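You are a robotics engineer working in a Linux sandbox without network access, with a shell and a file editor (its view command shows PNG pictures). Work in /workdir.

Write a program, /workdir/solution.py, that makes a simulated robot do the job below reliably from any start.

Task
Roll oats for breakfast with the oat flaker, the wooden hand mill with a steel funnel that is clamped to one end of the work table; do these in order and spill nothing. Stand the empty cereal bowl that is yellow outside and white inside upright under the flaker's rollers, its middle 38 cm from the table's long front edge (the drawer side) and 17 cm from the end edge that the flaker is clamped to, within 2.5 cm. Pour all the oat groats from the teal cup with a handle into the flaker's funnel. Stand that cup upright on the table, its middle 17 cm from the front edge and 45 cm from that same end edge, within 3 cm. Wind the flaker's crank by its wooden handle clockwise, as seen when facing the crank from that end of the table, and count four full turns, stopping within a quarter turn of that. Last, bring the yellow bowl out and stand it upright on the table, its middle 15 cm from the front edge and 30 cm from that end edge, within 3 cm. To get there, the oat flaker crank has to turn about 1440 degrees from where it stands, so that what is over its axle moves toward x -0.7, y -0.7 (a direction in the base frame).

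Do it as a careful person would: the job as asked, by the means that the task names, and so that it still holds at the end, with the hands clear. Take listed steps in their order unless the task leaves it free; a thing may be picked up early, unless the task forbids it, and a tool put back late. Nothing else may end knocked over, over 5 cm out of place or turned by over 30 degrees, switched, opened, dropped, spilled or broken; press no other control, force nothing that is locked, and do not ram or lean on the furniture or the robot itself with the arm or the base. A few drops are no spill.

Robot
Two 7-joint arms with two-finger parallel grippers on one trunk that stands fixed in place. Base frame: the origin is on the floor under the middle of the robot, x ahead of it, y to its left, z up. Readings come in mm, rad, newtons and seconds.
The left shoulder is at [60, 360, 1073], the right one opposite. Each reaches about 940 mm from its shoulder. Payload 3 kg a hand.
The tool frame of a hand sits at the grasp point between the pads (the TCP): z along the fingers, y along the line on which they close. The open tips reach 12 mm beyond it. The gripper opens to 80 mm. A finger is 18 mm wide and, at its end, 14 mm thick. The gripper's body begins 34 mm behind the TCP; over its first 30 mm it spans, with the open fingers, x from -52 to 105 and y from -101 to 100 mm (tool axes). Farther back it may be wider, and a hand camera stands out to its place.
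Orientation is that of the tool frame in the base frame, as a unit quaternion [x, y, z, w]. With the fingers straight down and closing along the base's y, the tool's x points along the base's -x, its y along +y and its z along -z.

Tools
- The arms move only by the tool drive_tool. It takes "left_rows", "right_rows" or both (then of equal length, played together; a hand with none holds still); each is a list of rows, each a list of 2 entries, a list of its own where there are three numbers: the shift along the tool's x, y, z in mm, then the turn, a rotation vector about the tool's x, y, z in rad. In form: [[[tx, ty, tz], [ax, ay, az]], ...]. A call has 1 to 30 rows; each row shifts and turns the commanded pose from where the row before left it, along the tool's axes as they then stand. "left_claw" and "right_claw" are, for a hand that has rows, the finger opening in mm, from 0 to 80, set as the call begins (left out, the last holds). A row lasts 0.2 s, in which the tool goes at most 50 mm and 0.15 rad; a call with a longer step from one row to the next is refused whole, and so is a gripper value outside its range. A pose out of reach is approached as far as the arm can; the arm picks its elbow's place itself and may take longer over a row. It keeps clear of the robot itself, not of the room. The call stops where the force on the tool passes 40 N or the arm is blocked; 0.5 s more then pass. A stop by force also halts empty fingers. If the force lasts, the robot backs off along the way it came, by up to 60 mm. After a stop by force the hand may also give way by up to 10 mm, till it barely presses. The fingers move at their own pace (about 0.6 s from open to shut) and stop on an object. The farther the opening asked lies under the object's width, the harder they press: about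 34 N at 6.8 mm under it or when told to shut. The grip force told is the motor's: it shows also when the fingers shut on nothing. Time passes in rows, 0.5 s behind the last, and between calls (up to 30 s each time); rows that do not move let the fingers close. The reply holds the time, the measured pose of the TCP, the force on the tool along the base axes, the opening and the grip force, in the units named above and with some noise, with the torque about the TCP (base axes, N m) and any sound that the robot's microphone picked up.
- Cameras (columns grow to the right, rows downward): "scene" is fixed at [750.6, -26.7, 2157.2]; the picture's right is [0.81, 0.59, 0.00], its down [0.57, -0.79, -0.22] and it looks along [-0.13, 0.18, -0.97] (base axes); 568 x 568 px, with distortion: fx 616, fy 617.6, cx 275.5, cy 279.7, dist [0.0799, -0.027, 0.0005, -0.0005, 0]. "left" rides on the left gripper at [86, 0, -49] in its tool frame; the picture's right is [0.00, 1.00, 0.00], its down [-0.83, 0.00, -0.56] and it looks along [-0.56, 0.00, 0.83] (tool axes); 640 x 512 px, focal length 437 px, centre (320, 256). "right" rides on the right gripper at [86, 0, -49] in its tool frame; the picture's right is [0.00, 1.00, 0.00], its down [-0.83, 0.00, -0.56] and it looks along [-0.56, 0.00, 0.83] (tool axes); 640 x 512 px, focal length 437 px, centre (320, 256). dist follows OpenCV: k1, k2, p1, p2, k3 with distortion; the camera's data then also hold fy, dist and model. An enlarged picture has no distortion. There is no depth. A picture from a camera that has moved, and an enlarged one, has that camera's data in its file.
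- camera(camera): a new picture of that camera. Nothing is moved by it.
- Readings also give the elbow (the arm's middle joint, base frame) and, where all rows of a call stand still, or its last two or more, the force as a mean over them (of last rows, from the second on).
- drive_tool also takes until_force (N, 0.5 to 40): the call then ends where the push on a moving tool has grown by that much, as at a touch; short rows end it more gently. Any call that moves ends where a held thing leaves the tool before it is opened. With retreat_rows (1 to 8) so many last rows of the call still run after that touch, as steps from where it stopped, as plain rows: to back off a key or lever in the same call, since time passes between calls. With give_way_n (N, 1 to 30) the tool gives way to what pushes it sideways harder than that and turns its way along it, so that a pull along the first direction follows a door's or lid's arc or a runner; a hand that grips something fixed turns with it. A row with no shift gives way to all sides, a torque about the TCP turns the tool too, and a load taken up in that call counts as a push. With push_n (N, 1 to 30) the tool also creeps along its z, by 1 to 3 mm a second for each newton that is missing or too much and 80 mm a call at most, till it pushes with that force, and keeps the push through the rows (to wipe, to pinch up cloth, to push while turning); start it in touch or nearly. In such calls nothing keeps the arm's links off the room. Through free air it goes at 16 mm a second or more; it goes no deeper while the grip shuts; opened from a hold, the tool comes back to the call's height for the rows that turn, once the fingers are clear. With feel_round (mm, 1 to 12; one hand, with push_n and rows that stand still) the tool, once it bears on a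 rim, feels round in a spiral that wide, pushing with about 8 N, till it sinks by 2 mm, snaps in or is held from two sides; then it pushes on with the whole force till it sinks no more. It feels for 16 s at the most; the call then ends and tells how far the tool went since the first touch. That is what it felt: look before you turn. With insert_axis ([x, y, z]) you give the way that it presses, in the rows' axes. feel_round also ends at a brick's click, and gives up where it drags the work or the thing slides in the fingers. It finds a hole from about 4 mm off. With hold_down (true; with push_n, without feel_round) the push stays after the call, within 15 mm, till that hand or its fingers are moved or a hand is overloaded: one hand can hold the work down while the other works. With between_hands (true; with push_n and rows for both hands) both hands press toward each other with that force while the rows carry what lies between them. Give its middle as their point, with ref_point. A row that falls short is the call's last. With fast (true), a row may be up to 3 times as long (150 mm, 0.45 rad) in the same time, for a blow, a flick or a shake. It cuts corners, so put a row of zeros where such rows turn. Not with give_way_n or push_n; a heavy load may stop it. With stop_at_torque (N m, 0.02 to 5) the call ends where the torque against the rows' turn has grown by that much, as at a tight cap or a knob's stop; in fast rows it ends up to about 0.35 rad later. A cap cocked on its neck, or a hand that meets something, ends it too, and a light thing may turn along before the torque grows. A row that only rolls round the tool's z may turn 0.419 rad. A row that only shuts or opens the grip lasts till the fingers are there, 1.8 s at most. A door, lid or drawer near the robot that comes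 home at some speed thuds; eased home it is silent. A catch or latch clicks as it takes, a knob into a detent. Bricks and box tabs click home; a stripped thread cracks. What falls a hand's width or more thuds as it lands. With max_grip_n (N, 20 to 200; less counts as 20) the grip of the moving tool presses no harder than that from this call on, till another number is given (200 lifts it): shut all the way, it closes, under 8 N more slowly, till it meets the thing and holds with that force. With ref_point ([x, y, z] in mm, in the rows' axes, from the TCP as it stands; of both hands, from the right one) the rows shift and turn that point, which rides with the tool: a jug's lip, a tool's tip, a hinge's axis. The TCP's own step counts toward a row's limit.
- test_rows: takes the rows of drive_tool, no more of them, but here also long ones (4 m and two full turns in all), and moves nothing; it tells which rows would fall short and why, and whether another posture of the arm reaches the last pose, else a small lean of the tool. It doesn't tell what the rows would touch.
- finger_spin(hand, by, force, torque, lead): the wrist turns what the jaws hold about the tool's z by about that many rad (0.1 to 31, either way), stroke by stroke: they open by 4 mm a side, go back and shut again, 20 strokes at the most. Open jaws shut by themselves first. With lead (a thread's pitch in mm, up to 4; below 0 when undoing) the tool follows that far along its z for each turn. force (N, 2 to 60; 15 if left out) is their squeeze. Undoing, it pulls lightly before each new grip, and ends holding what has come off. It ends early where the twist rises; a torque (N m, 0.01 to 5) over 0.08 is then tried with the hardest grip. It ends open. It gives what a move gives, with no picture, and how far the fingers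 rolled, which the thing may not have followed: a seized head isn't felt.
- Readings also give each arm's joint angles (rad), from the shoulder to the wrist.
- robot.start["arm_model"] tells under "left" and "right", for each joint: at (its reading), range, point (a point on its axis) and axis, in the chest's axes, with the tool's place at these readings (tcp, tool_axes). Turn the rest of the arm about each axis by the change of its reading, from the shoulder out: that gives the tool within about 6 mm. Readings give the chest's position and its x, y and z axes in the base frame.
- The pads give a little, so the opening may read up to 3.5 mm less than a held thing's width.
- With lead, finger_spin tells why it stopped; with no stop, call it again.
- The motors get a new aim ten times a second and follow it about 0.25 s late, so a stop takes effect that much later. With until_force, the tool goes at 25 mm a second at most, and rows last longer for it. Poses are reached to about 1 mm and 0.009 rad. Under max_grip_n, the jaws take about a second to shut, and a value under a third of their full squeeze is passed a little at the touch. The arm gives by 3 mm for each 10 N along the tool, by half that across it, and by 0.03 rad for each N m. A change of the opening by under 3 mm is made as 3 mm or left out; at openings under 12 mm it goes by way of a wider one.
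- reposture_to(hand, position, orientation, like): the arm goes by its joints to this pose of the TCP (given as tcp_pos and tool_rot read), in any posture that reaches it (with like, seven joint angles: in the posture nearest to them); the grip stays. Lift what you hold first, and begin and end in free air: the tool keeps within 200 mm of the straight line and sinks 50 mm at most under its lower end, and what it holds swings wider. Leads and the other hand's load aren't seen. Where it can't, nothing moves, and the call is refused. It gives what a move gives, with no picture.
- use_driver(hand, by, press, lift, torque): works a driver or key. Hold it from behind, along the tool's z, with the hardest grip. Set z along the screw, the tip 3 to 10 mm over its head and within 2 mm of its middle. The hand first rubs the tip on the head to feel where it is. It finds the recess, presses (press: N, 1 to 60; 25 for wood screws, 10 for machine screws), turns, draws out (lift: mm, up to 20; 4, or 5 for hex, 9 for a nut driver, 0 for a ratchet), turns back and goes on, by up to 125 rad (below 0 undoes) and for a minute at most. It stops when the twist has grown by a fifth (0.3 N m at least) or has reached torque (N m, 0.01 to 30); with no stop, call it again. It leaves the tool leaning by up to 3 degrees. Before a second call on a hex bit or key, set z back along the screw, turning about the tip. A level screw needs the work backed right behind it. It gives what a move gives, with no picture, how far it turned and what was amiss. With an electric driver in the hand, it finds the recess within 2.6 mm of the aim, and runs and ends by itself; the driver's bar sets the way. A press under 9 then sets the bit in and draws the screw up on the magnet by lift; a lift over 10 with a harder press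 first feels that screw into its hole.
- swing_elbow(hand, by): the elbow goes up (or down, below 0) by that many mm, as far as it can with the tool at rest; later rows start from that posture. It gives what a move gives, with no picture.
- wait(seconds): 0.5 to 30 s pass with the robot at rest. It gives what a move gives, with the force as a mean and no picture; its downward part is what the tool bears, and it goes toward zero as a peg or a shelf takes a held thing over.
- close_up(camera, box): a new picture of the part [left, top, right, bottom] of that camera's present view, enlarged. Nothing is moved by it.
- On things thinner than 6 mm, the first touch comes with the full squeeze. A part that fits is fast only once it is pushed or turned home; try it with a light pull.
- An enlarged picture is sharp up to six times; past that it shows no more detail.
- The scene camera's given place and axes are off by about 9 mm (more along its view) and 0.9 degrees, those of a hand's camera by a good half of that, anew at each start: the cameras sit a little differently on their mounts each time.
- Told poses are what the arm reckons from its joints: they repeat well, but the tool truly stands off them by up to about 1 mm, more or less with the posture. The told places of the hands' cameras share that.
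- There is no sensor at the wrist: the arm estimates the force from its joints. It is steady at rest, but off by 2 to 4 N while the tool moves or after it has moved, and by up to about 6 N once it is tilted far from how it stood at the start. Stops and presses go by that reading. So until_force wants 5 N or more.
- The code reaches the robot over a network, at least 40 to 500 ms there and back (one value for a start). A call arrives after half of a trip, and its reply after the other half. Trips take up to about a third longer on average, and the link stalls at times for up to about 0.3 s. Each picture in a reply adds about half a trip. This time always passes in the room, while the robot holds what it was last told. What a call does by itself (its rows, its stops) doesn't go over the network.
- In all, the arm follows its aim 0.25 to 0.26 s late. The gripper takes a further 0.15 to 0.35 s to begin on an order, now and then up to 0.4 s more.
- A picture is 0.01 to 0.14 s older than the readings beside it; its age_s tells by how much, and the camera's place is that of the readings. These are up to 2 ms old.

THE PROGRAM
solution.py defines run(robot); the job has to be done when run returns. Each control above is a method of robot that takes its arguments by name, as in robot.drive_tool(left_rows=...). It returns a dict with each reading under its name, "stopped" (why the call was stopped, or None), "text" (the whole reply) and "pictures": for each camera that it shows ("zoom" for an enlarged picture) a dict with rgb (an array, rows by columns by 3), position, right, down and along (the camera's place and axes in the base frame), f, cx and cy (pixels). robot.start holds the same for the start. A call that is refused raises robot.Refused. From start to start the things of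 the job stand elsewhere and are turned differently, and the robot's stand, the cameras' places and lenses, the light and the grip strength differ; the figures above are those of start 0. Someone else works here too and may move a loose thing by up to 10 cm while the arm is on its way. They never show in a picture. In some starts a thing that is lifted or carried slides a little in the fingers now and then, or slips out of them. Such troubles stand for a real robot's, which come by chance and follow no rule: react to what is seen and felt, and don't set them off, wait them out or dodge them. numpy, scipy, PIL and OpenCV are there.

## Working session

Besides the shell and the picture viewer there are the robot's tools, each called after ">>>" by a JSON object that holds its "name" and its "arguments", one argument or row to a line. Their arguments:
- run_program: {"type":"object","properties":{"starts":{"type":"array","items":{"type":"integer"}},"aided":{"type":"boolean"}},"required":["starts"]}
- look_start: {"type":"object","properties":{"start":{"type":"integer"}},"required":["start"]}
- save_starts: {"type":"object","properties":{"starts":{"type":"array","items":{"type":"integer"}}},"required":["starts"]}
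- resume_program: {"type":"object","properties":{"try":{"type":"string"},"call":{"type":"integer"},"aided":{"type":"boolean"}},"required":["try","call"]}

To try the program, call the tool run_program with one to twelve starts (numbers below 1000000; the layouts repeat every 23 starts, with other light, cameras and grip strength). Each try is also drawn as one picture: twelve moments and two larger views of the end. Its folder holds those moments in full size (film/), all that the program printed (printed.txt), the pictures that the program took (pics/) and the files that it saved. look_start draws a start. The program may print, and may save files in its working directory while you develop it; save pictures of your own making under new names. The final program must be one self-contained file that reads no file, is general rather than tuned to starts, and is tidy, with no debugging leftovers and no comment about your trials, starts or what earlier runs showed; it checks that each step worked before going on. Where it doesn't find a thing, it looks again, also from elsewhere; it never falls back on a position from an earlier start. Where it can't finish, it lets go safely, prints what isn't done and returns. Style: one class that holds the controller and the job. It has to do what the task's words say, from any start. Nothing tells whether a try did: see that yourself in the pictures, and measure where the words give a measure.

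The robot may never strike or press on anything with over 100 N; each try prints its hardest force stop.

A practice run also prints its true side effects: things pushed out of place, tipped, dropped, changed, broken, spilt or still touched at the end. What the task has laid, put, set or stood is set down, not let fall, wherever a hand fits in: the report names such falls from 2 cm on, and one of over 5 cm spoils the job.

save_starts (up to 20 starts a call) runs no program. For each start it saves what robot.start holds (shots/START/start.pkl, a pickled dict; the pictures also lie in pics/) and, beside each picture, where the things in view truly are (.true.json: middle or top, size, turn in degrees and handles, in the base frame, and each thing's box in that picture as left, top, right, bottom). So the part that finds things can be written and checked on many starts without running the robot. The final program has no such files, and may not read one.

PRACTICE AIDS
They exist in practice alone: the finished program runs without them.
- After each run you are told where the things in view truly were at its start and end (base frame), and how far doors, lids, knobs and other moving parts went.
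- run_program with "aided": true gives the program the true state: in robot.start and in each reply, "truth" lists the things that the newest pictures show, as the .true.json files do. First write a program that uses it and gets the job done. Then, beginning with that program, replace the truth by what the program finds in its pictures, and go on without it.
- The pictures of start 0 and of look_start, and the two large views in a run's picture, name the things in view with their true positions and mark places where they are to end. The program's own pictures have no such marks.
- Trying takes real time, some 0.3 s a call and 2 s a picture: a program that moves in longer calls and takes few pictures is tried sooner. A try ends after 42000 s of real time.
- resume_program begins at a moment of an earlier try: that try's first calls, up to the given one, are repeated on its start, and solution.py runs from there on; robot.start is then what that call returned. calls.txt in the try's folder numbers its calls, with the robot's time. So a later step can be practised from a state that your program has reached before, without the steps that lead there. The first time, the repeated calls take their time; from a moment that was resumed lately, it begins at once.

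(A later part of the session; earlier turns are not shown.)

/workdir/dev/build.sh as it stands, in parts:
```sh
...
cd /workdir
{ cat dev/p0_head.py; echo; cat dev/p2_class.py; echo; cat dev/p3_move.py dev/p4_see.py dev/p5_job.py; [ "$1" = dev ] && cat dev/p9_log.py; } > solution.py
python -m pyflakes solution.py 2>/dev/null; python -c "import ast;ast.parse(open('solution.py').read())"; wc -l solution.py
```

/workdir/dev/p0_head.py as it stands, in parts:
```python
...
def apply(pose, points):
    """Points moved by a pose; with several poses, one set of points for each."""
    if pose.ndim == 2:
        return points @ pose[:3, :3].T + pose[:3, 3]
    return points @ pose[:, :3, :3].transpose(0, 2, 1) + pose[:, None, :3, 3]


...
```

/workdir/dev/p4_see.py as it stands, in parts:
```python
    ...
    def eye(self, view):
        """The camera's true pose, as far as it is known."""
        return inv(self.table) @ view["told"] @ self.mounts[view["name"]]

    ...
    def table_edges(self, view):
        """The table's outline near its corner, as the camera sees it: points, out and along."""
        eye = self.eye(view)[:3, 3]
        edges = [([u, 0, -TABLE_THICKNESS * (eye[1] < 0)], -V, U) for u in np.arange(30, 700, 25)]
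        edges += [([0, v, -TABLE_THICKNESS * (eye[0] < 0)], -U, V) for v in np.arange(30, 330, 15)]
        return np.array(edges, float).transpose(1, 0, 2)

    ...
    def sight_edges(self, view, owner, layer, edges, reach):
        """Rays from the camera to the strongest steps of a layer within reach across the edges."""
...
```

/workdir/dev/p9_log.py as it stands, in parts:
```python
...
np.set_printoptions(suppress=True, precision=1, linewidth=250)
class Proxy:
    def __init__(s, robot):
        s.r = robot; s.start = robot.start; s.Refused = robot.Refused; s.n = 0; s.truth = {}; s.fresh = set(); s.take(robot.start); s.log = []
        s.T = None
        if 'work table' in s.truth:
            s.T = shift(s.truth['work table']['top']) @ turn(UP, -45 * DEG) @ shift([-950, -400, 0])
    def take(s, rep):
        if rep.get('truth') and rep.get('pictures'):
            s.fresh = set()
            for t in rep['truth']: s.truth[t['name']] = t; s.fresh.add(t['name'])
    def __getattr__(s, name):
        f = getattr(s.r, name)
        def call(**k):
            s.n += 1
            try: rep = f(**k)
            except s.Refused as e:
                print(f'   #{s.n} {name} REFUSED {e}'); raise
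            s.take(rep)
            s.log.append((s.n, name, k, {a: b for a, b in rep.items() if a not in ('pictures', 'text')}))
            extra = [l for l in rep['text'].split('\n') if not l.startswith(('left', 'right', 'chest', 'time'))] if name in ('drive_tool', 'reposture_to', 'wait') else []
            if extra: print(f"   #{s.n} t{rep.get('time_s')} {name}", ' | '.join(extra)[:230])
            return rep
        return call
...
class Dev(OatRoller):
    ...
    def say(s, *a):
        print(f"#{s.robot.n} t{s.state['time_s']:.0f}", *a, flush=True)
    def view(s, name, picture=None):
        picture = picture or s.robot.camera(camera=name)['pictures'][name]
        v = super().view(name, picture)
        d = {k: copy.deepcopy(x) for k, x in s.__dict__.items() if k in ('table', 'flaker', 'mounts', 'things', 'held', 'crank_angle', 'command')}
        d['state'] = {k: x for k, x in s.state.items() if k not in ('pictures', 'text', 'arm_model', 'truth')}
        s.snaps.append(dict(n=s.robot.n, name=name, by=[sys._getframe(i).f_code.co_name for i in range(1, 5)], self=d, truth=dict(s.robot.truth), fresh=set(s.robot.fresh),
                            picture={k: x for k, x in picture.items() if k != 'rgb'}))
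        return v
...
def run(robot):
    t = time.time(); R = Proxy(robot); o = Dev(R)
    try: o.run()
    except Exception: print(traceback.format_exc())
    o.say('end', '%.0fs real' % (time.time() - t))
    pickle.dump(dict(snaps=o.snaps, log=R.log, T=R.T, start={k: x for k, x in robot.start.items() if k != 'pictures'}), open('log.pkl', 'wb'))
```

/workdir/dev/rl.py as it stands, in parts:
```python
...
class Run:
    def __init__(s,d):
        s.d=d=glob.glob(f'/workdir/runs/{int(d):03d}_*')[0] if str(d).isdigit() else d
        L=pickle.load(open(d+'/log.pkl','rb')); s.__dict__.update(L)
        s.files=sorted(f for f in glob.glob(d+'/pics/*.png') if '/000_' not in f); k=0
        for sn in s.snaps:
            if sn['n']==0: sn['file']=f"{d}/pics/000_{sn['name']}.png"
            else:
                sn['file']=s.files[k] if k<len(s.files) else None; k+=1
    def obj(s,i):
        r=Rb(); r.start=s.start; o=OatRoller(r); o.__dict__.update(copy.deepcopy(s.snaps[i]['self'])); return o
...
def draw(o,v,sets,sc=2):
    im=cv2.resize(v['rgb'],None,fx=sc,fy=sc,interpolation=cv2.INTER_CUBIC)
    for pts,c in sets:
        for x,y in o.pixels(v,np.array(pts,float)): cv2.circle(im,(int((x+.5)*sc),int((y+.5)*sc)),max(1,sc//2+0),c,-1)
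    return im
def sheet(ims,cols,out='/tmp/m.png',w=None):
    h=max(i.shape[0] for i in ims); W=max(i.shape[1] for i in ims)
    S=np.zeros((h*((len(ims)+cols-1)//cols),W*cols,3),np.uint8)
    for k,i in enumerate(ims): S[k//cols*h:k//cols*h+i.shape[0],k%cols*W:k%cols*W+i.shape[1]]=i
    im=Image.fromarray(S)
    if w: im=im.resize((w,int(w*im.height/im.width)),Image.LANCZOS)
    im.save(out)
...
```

```bash
cd /workdir; sed -i "s|glob.glob(f'/workdir/runs/{int(d):03d}_\*')\[0\] if str(d).isdigit() else d|d if '/' in d else '/workdir/runs/'+d|" dev/rl.py; cat > /tmp/a.py <<'EOF'
exec(open('/workdir/dev/rl.py').read())
ims=[]
for s in (0,2,22):
    R=Run(f'008_start{s}')
    idx=[i for i,x in enumerate(R.snaps) if 'survey_from_near' in x['by'] or (x['by'][0]=='survey' and i in(2,5))]
    o=R.obj(idx[-1]+1); E=inv(o.table)@R.T
    print([(i,R.snaps[i]['name']) for i in idx])
    for i in idx:
        v=R.view(i,o); ed=o.table_edges(v)[0]
        view,owner,points,along,rays=o.sight_edges(v,'table','colour',o.table_edges(v),8)
        ims.append(draw(o,v,[(apply(E,ed),(0,0,255)),(apply(o.eye(v),rays*300),(255,0,0))],1))
sheet(ims,6,w=2600)
EOF
python /tmp/a.py
```

```text
[(2, 'right'), (5, 'left'), (7, 'left'), (8, 'scene'), (9, 'right'), (10, 'left')]
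[(2, 'right'), (5, 'left'), (7, 'left'), (8, 'scene'), (9, 'right'), (10, 'left')]
[(2, 'right'), (5, 'left'), (7, 'left'), (8, 'scene'), (9, 'right'), (10, 'left')]
```

View /tmp/m.png

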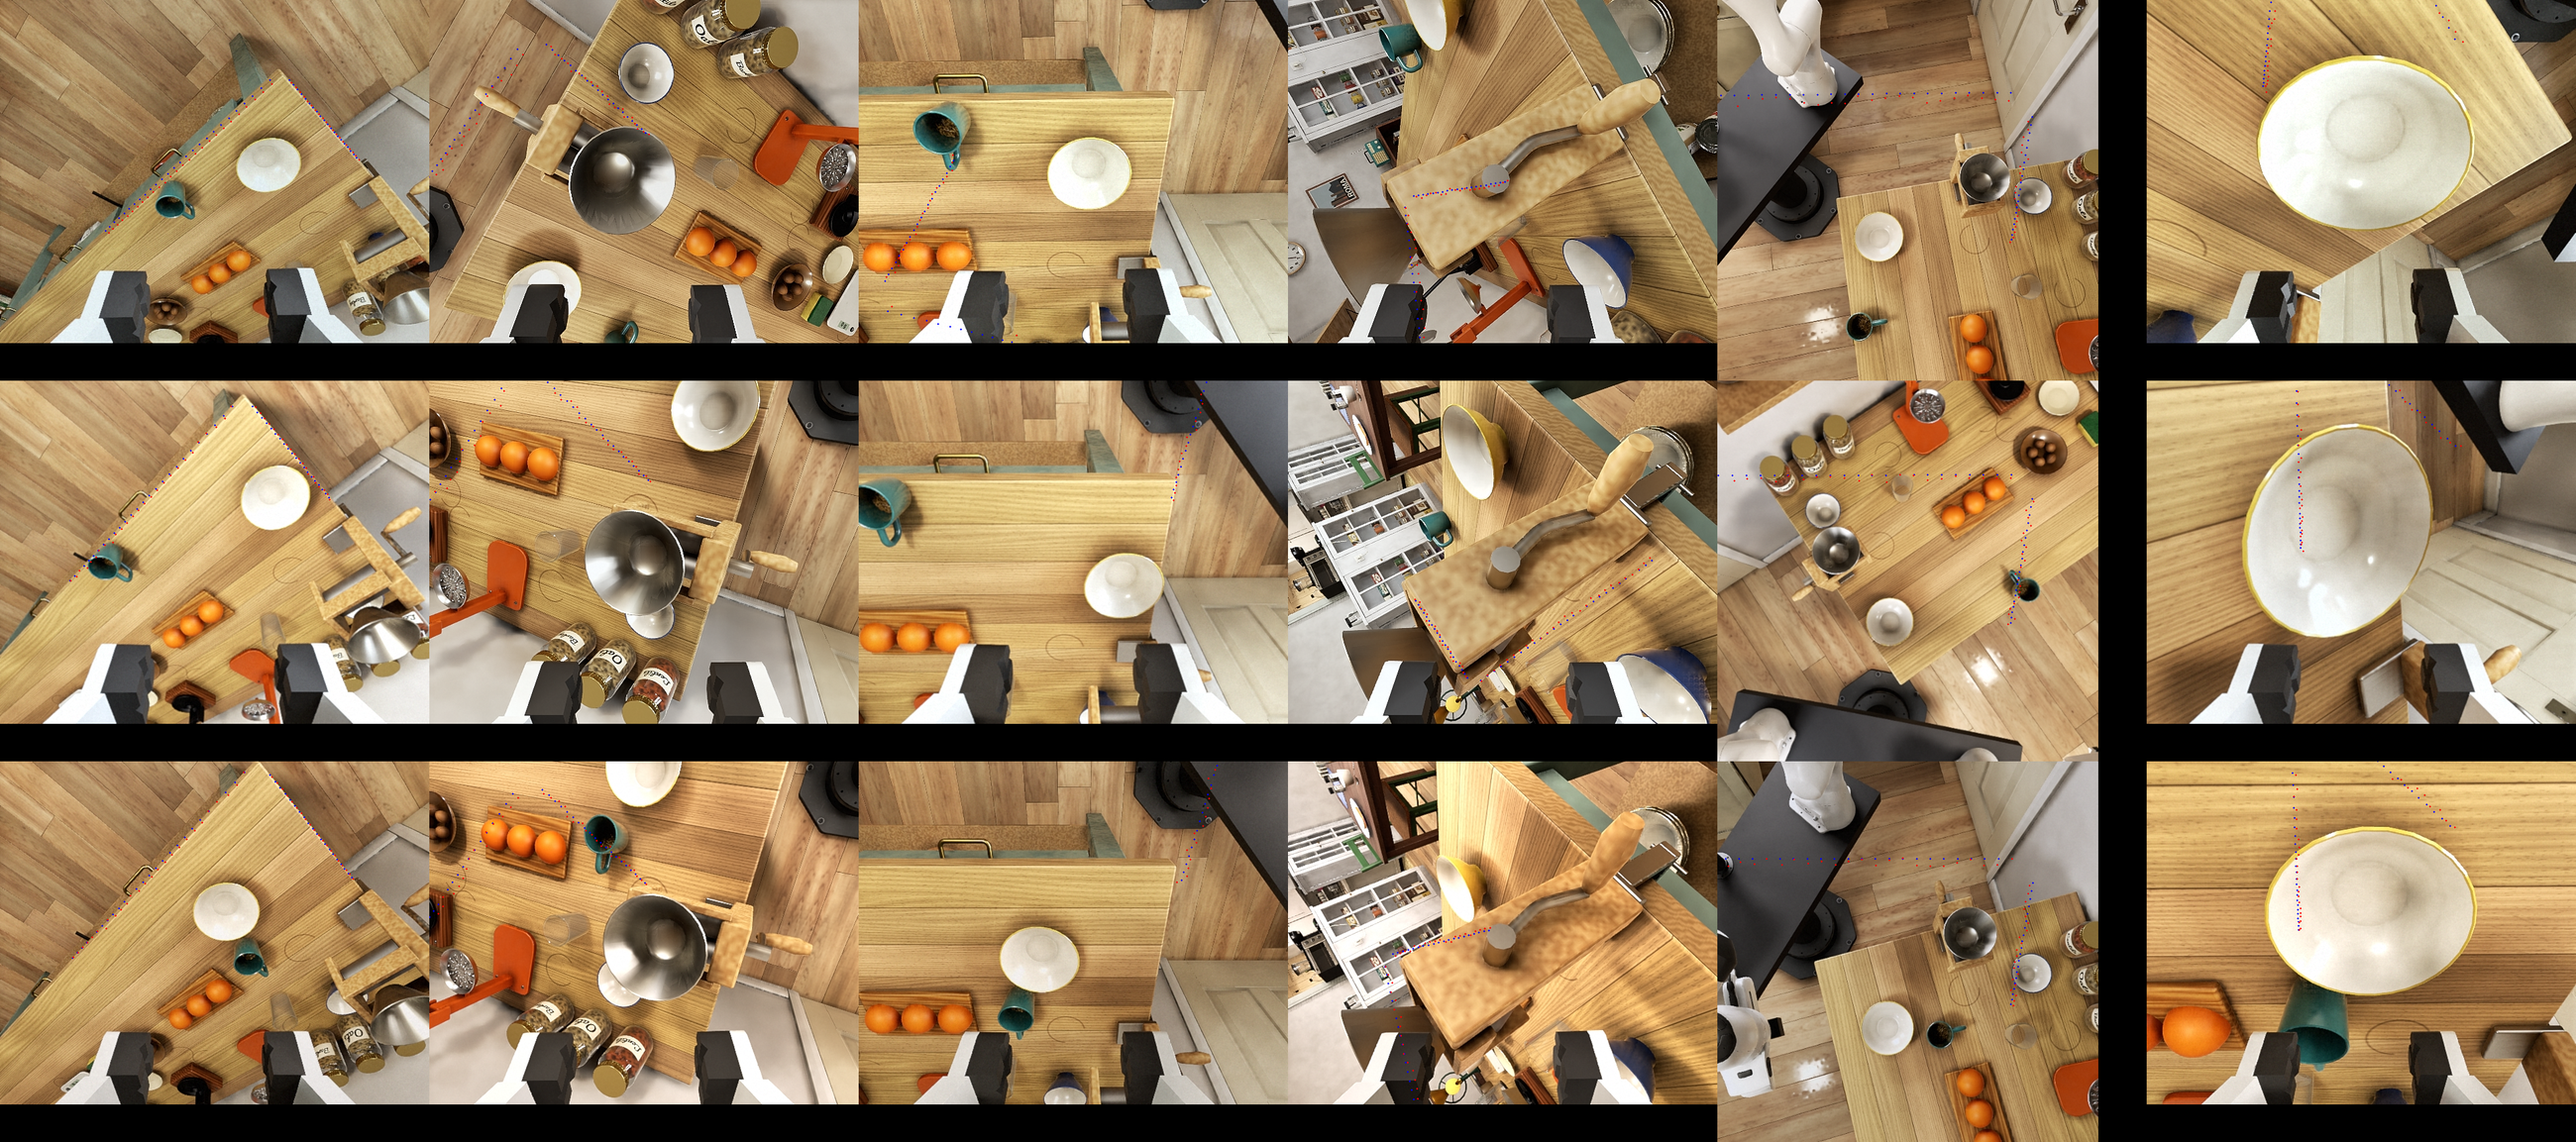

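```bash
cd /workdir; python - <<'EOF'
def rep(a,b):
    global s
    assert s.count(a)==1,(a,s.count(a)); s=s.replace(a,b)
p='dev/rl.py'; s=open(p).read()
rep("for sn in s.snaps:\n            if sn['n']==0:","for i,sn in enumerate(s.snaps):\n            if sn.get('given',i in(0,3,6)):")
open(p,'w').write(s)
p='dev/p9_log.py'; s=open(p).read()
rep("        picture = picture or s.robot.camera","        given = picture is not None\n        picture = picture or s.robot.camera")
rep("dict(n=s.robot.n,","dict(given=given, n=s.robot.n,")
rep("class Proxy:","LOG = []\ndef dprint(*a): LOG.append(' '.join(map(str, a)))\nclass Proxy:")
s=s.replace("print(f'   #{s.n} {name} REFUSED","dprint(f'   #{s.n} {name} REFUSED").replace('if extra: print(','if extra: dprint(').replace('''print(f"#{s.robot.n} t{s.state['time_s']:.0f}", *a, flush=True)''','''dprint(f"#{s.robot.n} t{s.state['time_s']:.0f}", *a)''')
rep("    pickle.dump(","    open('dev.txt', 'w').write('\\n'.join(LOG) + '\\n')\n    pickle.dump(")
open(p,'w').write(s)
EOF
sed -i 's/sheet(ims,6,w=2600)/sheet(ims,4,w=2400)/; s/for s in (0,2,22)/for s in (0,22)/' /tmp/a.py; python /tmp/a.py
```

```text
[(2, 'right'), (5, 'left'), (7, 'left'), (8, 'scene'), (9, 'right'), (10, 'left')]
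[(2, 'right'), (5, 'left'), (7, 'left'), (8, 'scene'), (9, 'right'), (10, 'left')]
```

View /tmp/m.png

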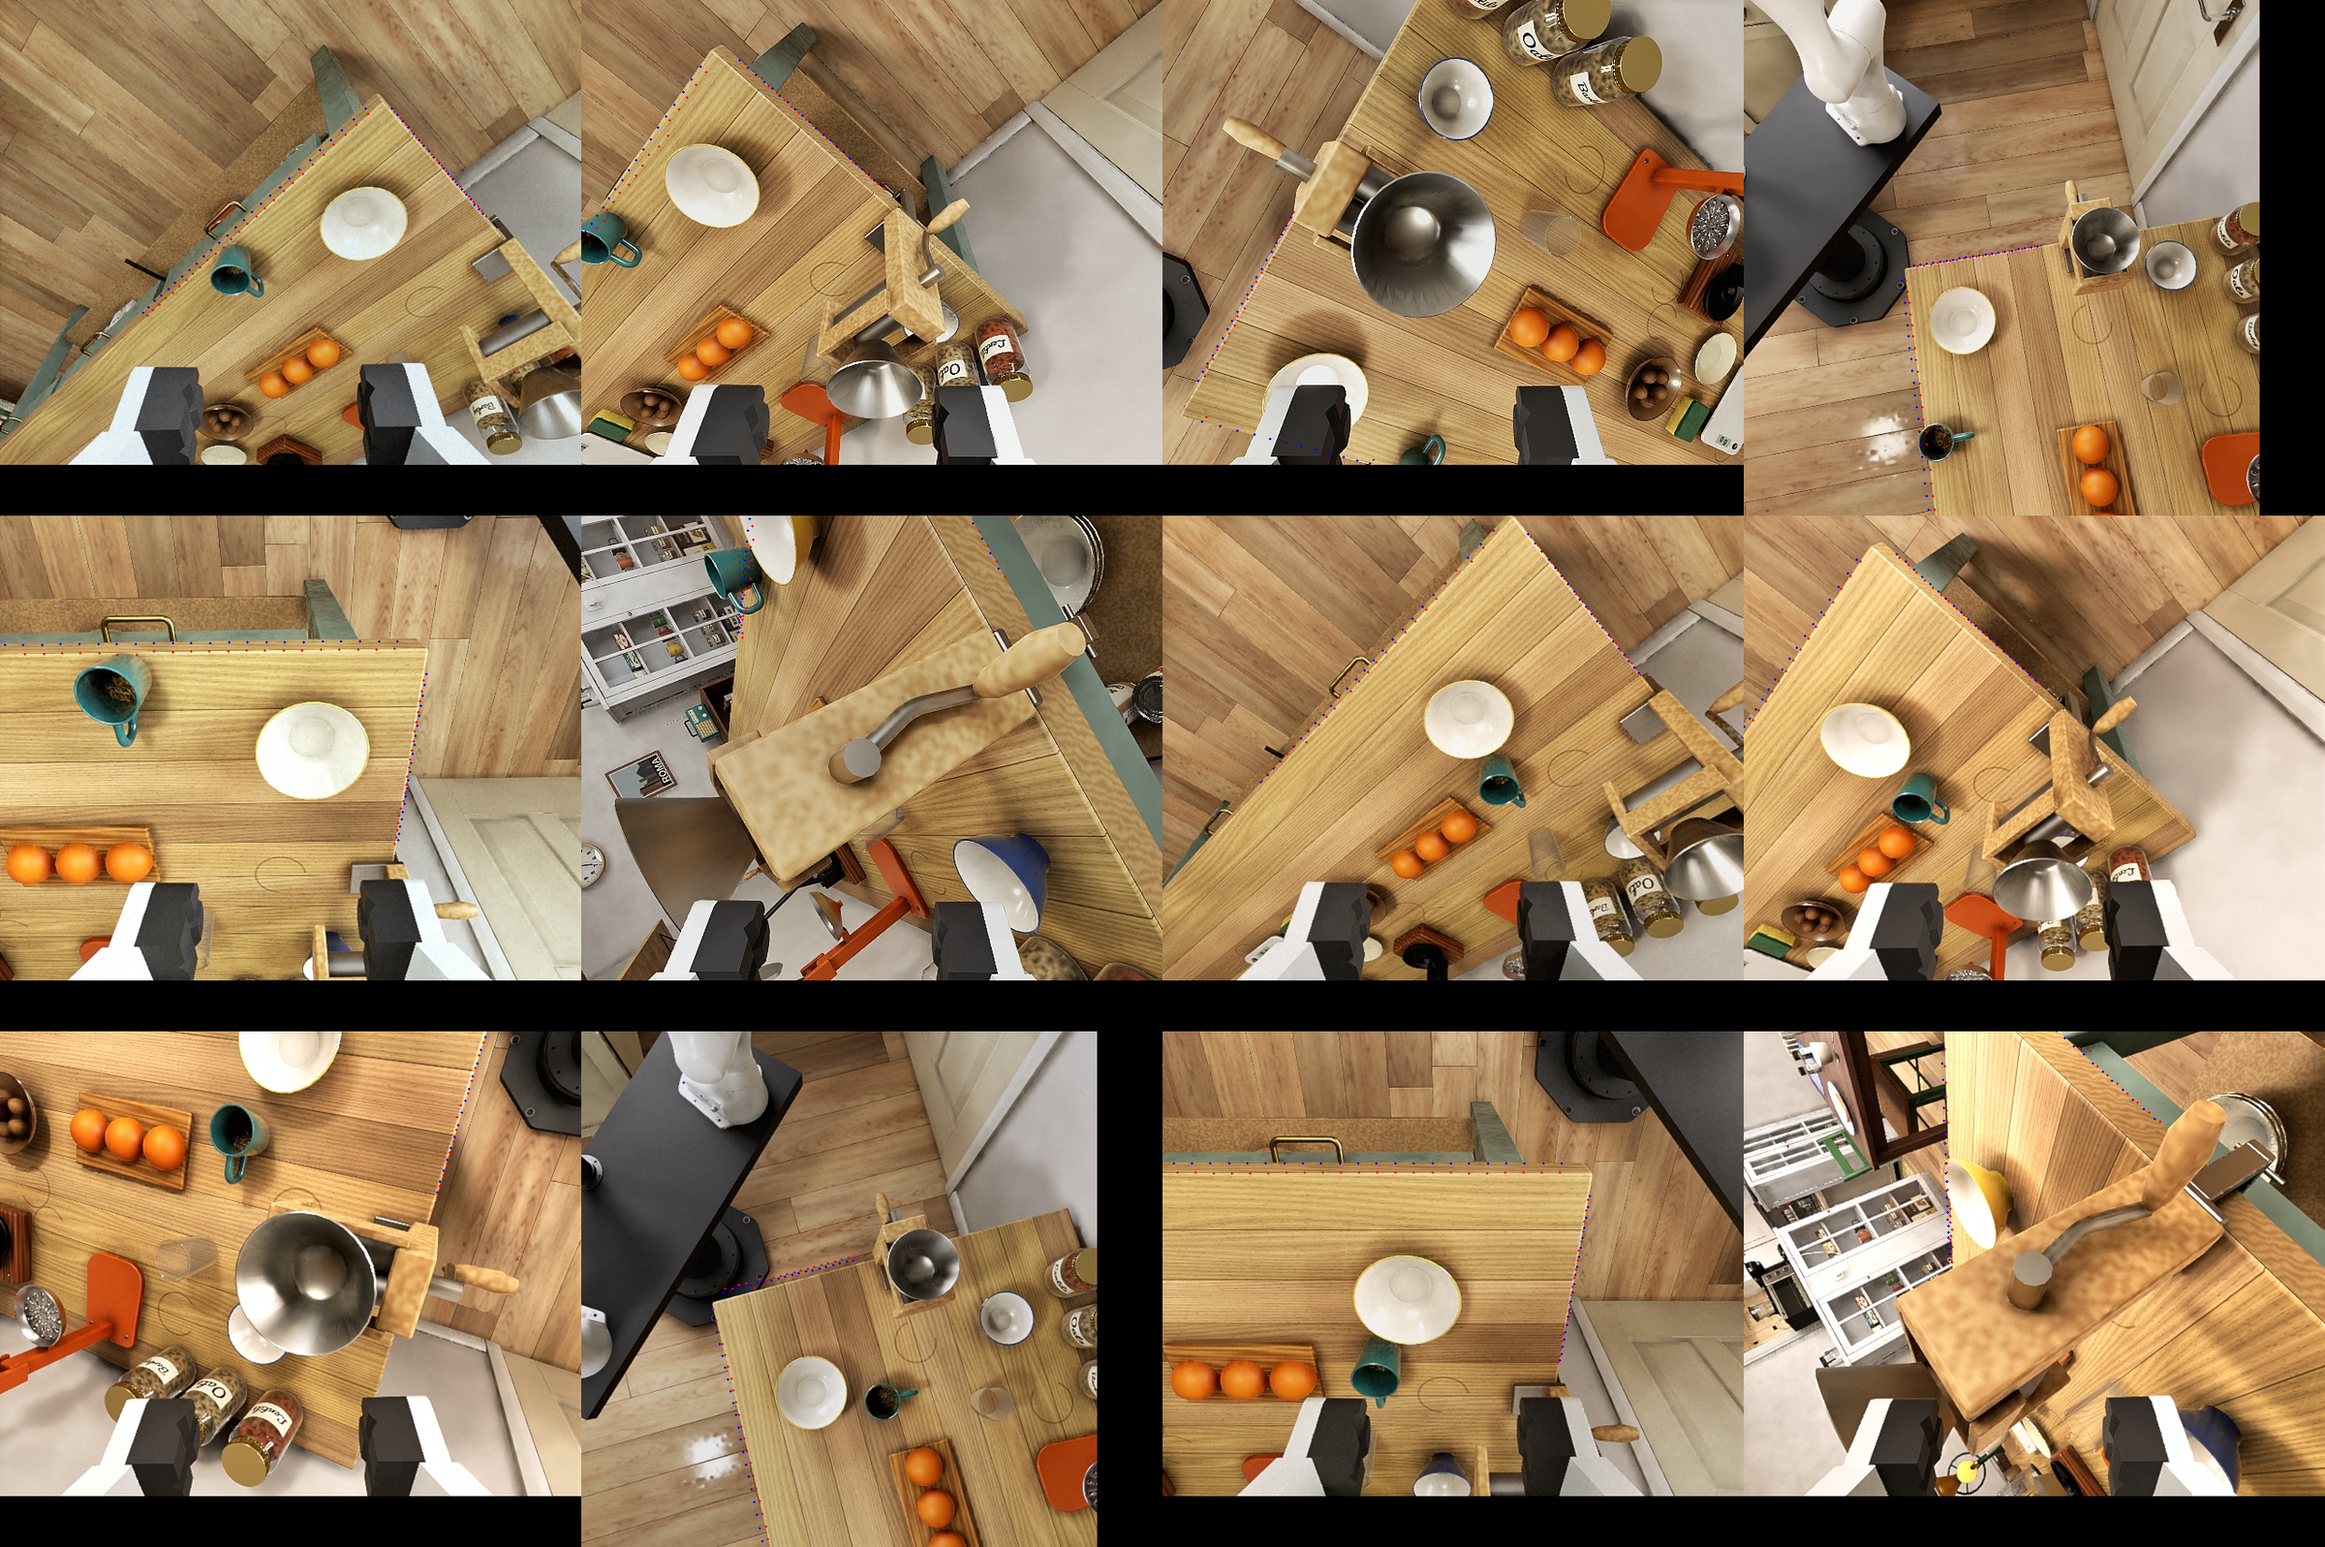

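```bash
cd /workdir && ls dev runs && wc -l dev/p*.py && cat dev/build.sh && cat dev/p0_head.py
```

```text
dev:
base.py
build.sh
e1.py
e2.py
e3.py
e4.py
fing.py
kin.py
m2.py
m3.py
meas.py
mont.py
ns.py
off1.py
off2.py
off3.py
off4.py
off5.py
p0_head.py
p2_class.py
p3_move.py
p4_see.py
p5_job.py
p8_survey.py
p9_log.py
rl.py
truth.py

runs:
003_start0
004_start0
005_start0
006_start1
007_start1
008_start0
008_start1
008_start14
008_start15
008_start2
008_start22
008_start3
008_start4
  183 dev/p0_head.py
  347 dev/p2_class.py
  102 dev/p3_move.py
  264 dev/p4_see.py
  329 dev/p5_job.py
   10 dev/p8_survey.py
  102 dev/p9_log.py
 1337 total
#!/bin/sh
cd /workdir
{ cat dev/p0_head.py; echo; cat dev/p2_class.py; echo; cat dev/p3_move.py dev/p4_see.py dev/p5_job.py; [ "$1" = dev ] && cat dev/p9_log.py; } > solution.py
python -m pyflakes solution.py 2>/dev/null; python -c "import ast;ast.parse(open('solution.py').read())"; wc -l solution.py
"""Roll oats with the oat flaker: bowl under it, pour, set the cup down, crank, bowl out.

Lengths are in mm. Unless said otherwise, places are in the table's frame: its origin is the
corner of the top where the front edge meets the flaker's end, u runs along the front edge,
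v towards the back and z up. A pose is a 4 x 4 matrix.
"""
from itertools import chain, product

import cv2
import numpy as np
from numpy.linalg import inv, norm
from scipy.optimize import least_squares
from scipy.spatial.transform import Rotation

U, V, UP = np.eye(3)
DEG = np.pi / 180
HANDS = ("right", "left")

# The job.
BOWL_UNDER_ROLLERS = np.array([170.0, 380.0, 0.0])
CUP_PLACE = np.array([450.0, 170.0, 0.0])
BOWL_PLACE = np.array([300.0, 150.0, 0.0])
CRANK_TURNS = 4
TABLE_HEADING = -45 * DEG           # of u, about: over the axle the crank is to move along -v

# Sizes of the things. The flaker's are taken from the point of the table under its funnel.
TABLE_HEIGHT, TABLE_THICKNESS = 900.0, 44.0
FLAKER_SEAT = np.array([80.0, 400.0, 0.0])
FUNNEL_RADIUS, FUNNEL_TOP = 59.0, 302.0
CRANK_CENTRE = np.array([-160.0, 0.0, 175.0])       # of the circle that the handle's middle runs on
CRANK_RADIUS = 100.0
HUB_FACE, HUB_RADIUS = np.array([-125.0, 0.0, 175.0]), 11.8
RADIUS = {"bowl": 70.7, "cup": 34.3}
HEIGHT = {"bowl": 59.5, "cup": 70.0}
BOWL_WHITE, CUP_MOUTH = 68.5, 31.5                   # radii inside the rims
BOWL_WALL_SLANT = 26 * DEG
CUP_MIDDLE = np.array([10.0, 0.0, 0.0])              # between its axis and the middle of its outline
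CUP_HANDLE = np.array([[42, 0, 60], [56, 0, 60], [68, 0, 56], [74, 0, 44], [71, 0, 30],
                       [58, 0, 20], [42, 0, 15]], float)

# Obstacles, as low corner and high corner.
FLAKER_BOXES = [([-90, -46, 0], [-57, 46, 250]), ([-90, -53, 133], [72, 53, 245]),
                ([-100, -38, -120], [0, 38, 12]), ([-60, -60, 245], [60, 60, 262])]
TABLE_BOX = ([0, 0, -900], [1900, 800, 0])
ROOM_BOXES = [([395, 270, 0], [1900, 500, 55]),          # the table's middle and back, with other things
              ([0, 490, 0], [1900, 800, 130]), ([0, 640, 0], [400, 800, 220]),
              ([400, 560, 0], [1900, 800, 500]),
              ([-2000, 800, -900], [2000, 900, 1500]),   # the wall
              ([-2000, 745, 0], [-80, 800, 250]),        # the door's handle
              ([-2000, -2000, -900], [2000, 800, -160])]   # all that is as low as the robot's trunk
WORK_MIDDLE = np.array([300.0, 200.0, 0.0])              # of the free part of the table
FREE_PLACES = [np.array([u, v, 0.0]) for u in (120, 210, 300) for v in (105, 195)]

# The hand, in its tool frame.
CAMERA = np.array([[0, -0.8268, -0.5625, 86], [1, 0, 0, 0], [0, -0.5625, 0.8268, -49], [0, 0, 0, 1]])
PAD_SIDE, PAD_THICKNESS, PAD_HEEL, PAD_TIP = 8.75, 9.8, -4.0, 12.4
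HAND_BALLS = np.array(
    [[0, y, -55, 22] for y in range(-80, 81, 20)] + [[0, y, -72, 31] for y in (-60, -30, 0, 30, 60)]
    + [[x, y, z, 9] for x in (-11, 11) for y in (-93, 93) for z in (-42, -64, -86)]
    + [[-35, 0, -52, 20], [-35, 0, -72, 20], [93, 0, -57, 24], [55, 0, -75, 12]]
    + [[0, 0, z, 52] for z in (-135, -175, -220)], float)

# Planning.
CARRY_HEIGHT = 35.0
STANDOFF = 100.0
MIN_CLEARANCE, GOOD_CLEARANCE = 6.0, 35.0
ROUTES = ((0, CARRY_HEIGHT, 0), (0.2, CARRY_HEIGHT, 80), (0.2, CARRY_HEIGHT, -80),
          (1.0, 110, 0))                                 # cost, height and bend of a carry
OPENING = {"bowl": 36.0, "cup": 80.0, "crank": 50.0}
WIDTH = {"bowl": 7.0, "cup": 67.0, "crank": 27.0}        # between the fingers that hold it
LIP_SHORT = 15.0                                         # of the funnel's middle
POUR_TILT = 125 * DEG
STROKE = 60 * DEG
EASY = 4.0                                               # the cost of a plan that is good enough
ATTEMPTS = 7
REST = np.array([-0.25, -0.6, 0, 1.7, 0, 2.0, -0.6])     # drawn in and turned outwards, the hand high
STILL = [[0, 0, 0], [0, 0, 0]]


def shift(offset):
    """The pose that only shifts."""
    result = np.eye(4)
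    result[:3, 3] = offset
    return result


def turn(axis, angle=1.0):
    """The pose that only turns, by the rotation vector axis * angle."""
    result = np.eye(4)
    result[:3, :3] = Rotation.from_rotvec(np.multiply(axis, angle)).as_matrix()
    return result


def aim(place, z, x):
    """The pose at a place whose z axis is given and whose x axis is as near to x as can be."""
    z = z / norm(z)
    x = x - z * (x @ z)
    x = x / norm(x)
    result = shift(place)
    result[:3, :3] = np.column_stack([x, np.cross(z, x), z])
    return result


def apply(pose, points):
    """Points moved by a pose; with several poses, one set of points for each."""
    if pose.ndim == 2:
        return points @ pose[:3, :3].T + pose[:3, 3]
    return points @ pose[:, :3, :3].transpose(0, 2, 1) + pose[:, None, :3, 3]


def level(angle):
    """Level unit vectors with these headings."""
    return np.stack([np.cos(angle), np.sin(angle), np.zeros_like(angle, float)], -1)


def heading(vector):
    return np.arctan2(vector[1], vector[0])


def wrap(angle):
    return (angle + np.pi) % (2 * np.pi) - np.pi


def apart(pose, other):
    return norm((pose - other)[:3, 3])


def upright(pose):
    """The pose stood upright on the table, with its place and heading kept."""
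    return shift(pose[:3, 3] * [1, 1, 0]) @ turn(UP, heading(pose[:, 0]))


def steps_between(starts, ends, step, swing):
    """Poses along the straight ways from starts to ends, in equally many steps for all."""
    spin = Rotation.from_matrix(starts[:, :3, :3].transpose(0, 2, 1) @ ends[:, :3, :3]).as_rotvec()
    travel = ends[:, :3, 3] - starts[:, :3, 3]
    count = int(np.ceil(max(norm(travel, axis=1).max() / step, norm(spin, axis=1).max() / swing, 1)))
    each = Rotation.from_rotvec(spin / count).as_matrix()
    poses = starts
    for _ in range(count):
        poses = poses.copy()
        poses[:, :3, :3] = poses[:, :3, :3] @ each
        poses[:, :3, 3] += travel / count
        yield poses


def grid(reach, step, dimensions=2):
    """Offsets within reach, evenly spaced over the first two or all three axes."""
    line = np.arange(-int(reach / step), int(reach / step) + 1) * step
    return np.stack(np.meshgrid(line, line, line if dimensions == 3 else [0.0]), -1).reshape(-1, 3)


def share(scores, least):
    """The mean of the scores that are not NaN, counting at least the share least of them all."""
    return np.nansum(scores, -1) / np.maximum(np.isfinite(scores).sum(-1), least * scores.shape[-1])


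def spots_at(kind, place):
    """The poses in which a thing may stand with its middle at a place, each with a cost. The cup's
    middle lies a little towards its handle, which is to keep out of the bowl's way."""
    if kind == "bowl":
        return [(0, shift(place) @ turn(UP, angle * DEG)) for angle in range(0, 360, 30)]
    return [(0, shift(place) @ turn(UP, angle * DEG) @ shift(-CUP_MIDDLE)) for angle in range(-120, 121, 20)]


def lifting_way(low, high):
    """Poses of the cup on its way from the table to a pose over the funnel, round the flaker's head."""
    away = (low - high)[:3, 3] * [1, 1, 0]
    spin = wrap(heading(high[:, 0]) - heading(low[:, 0]))
    beside = high[:3, 3] + away * min(1, 190 / max(norm(away), 1))
    return [shift(UP * max(low[2, 3], 90)) @ upright(low),
            shift(beside) @ turn(UP, heading(low[:, 0]) + 0.8 * spin), high]


def thing_balls(kind):
    """Balls (middle, radius) that cover the bowl's or the cup's outline, in its own frame."""
    ring = level(np.arange(12) * 30 * DEG)
    rim = np.c_[ring * (RADIUS[kind] - 3) + UP * (HEIGHT[kind] - 3), np.full(12, 5)]
    foot = np.c_[ring[::2] * 26 + UP * 5, np.full(6, 6)]
    if kind == "bowl":
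        return np.vstack([rim, foot, np.c_[ring * 50 + UP * 28, np.full(12, 6)]])
    return np.vstack([rim, foot, np.c_[CUP_HANDLE, np.full(len(CUP_HANDLE), 7)]])
```

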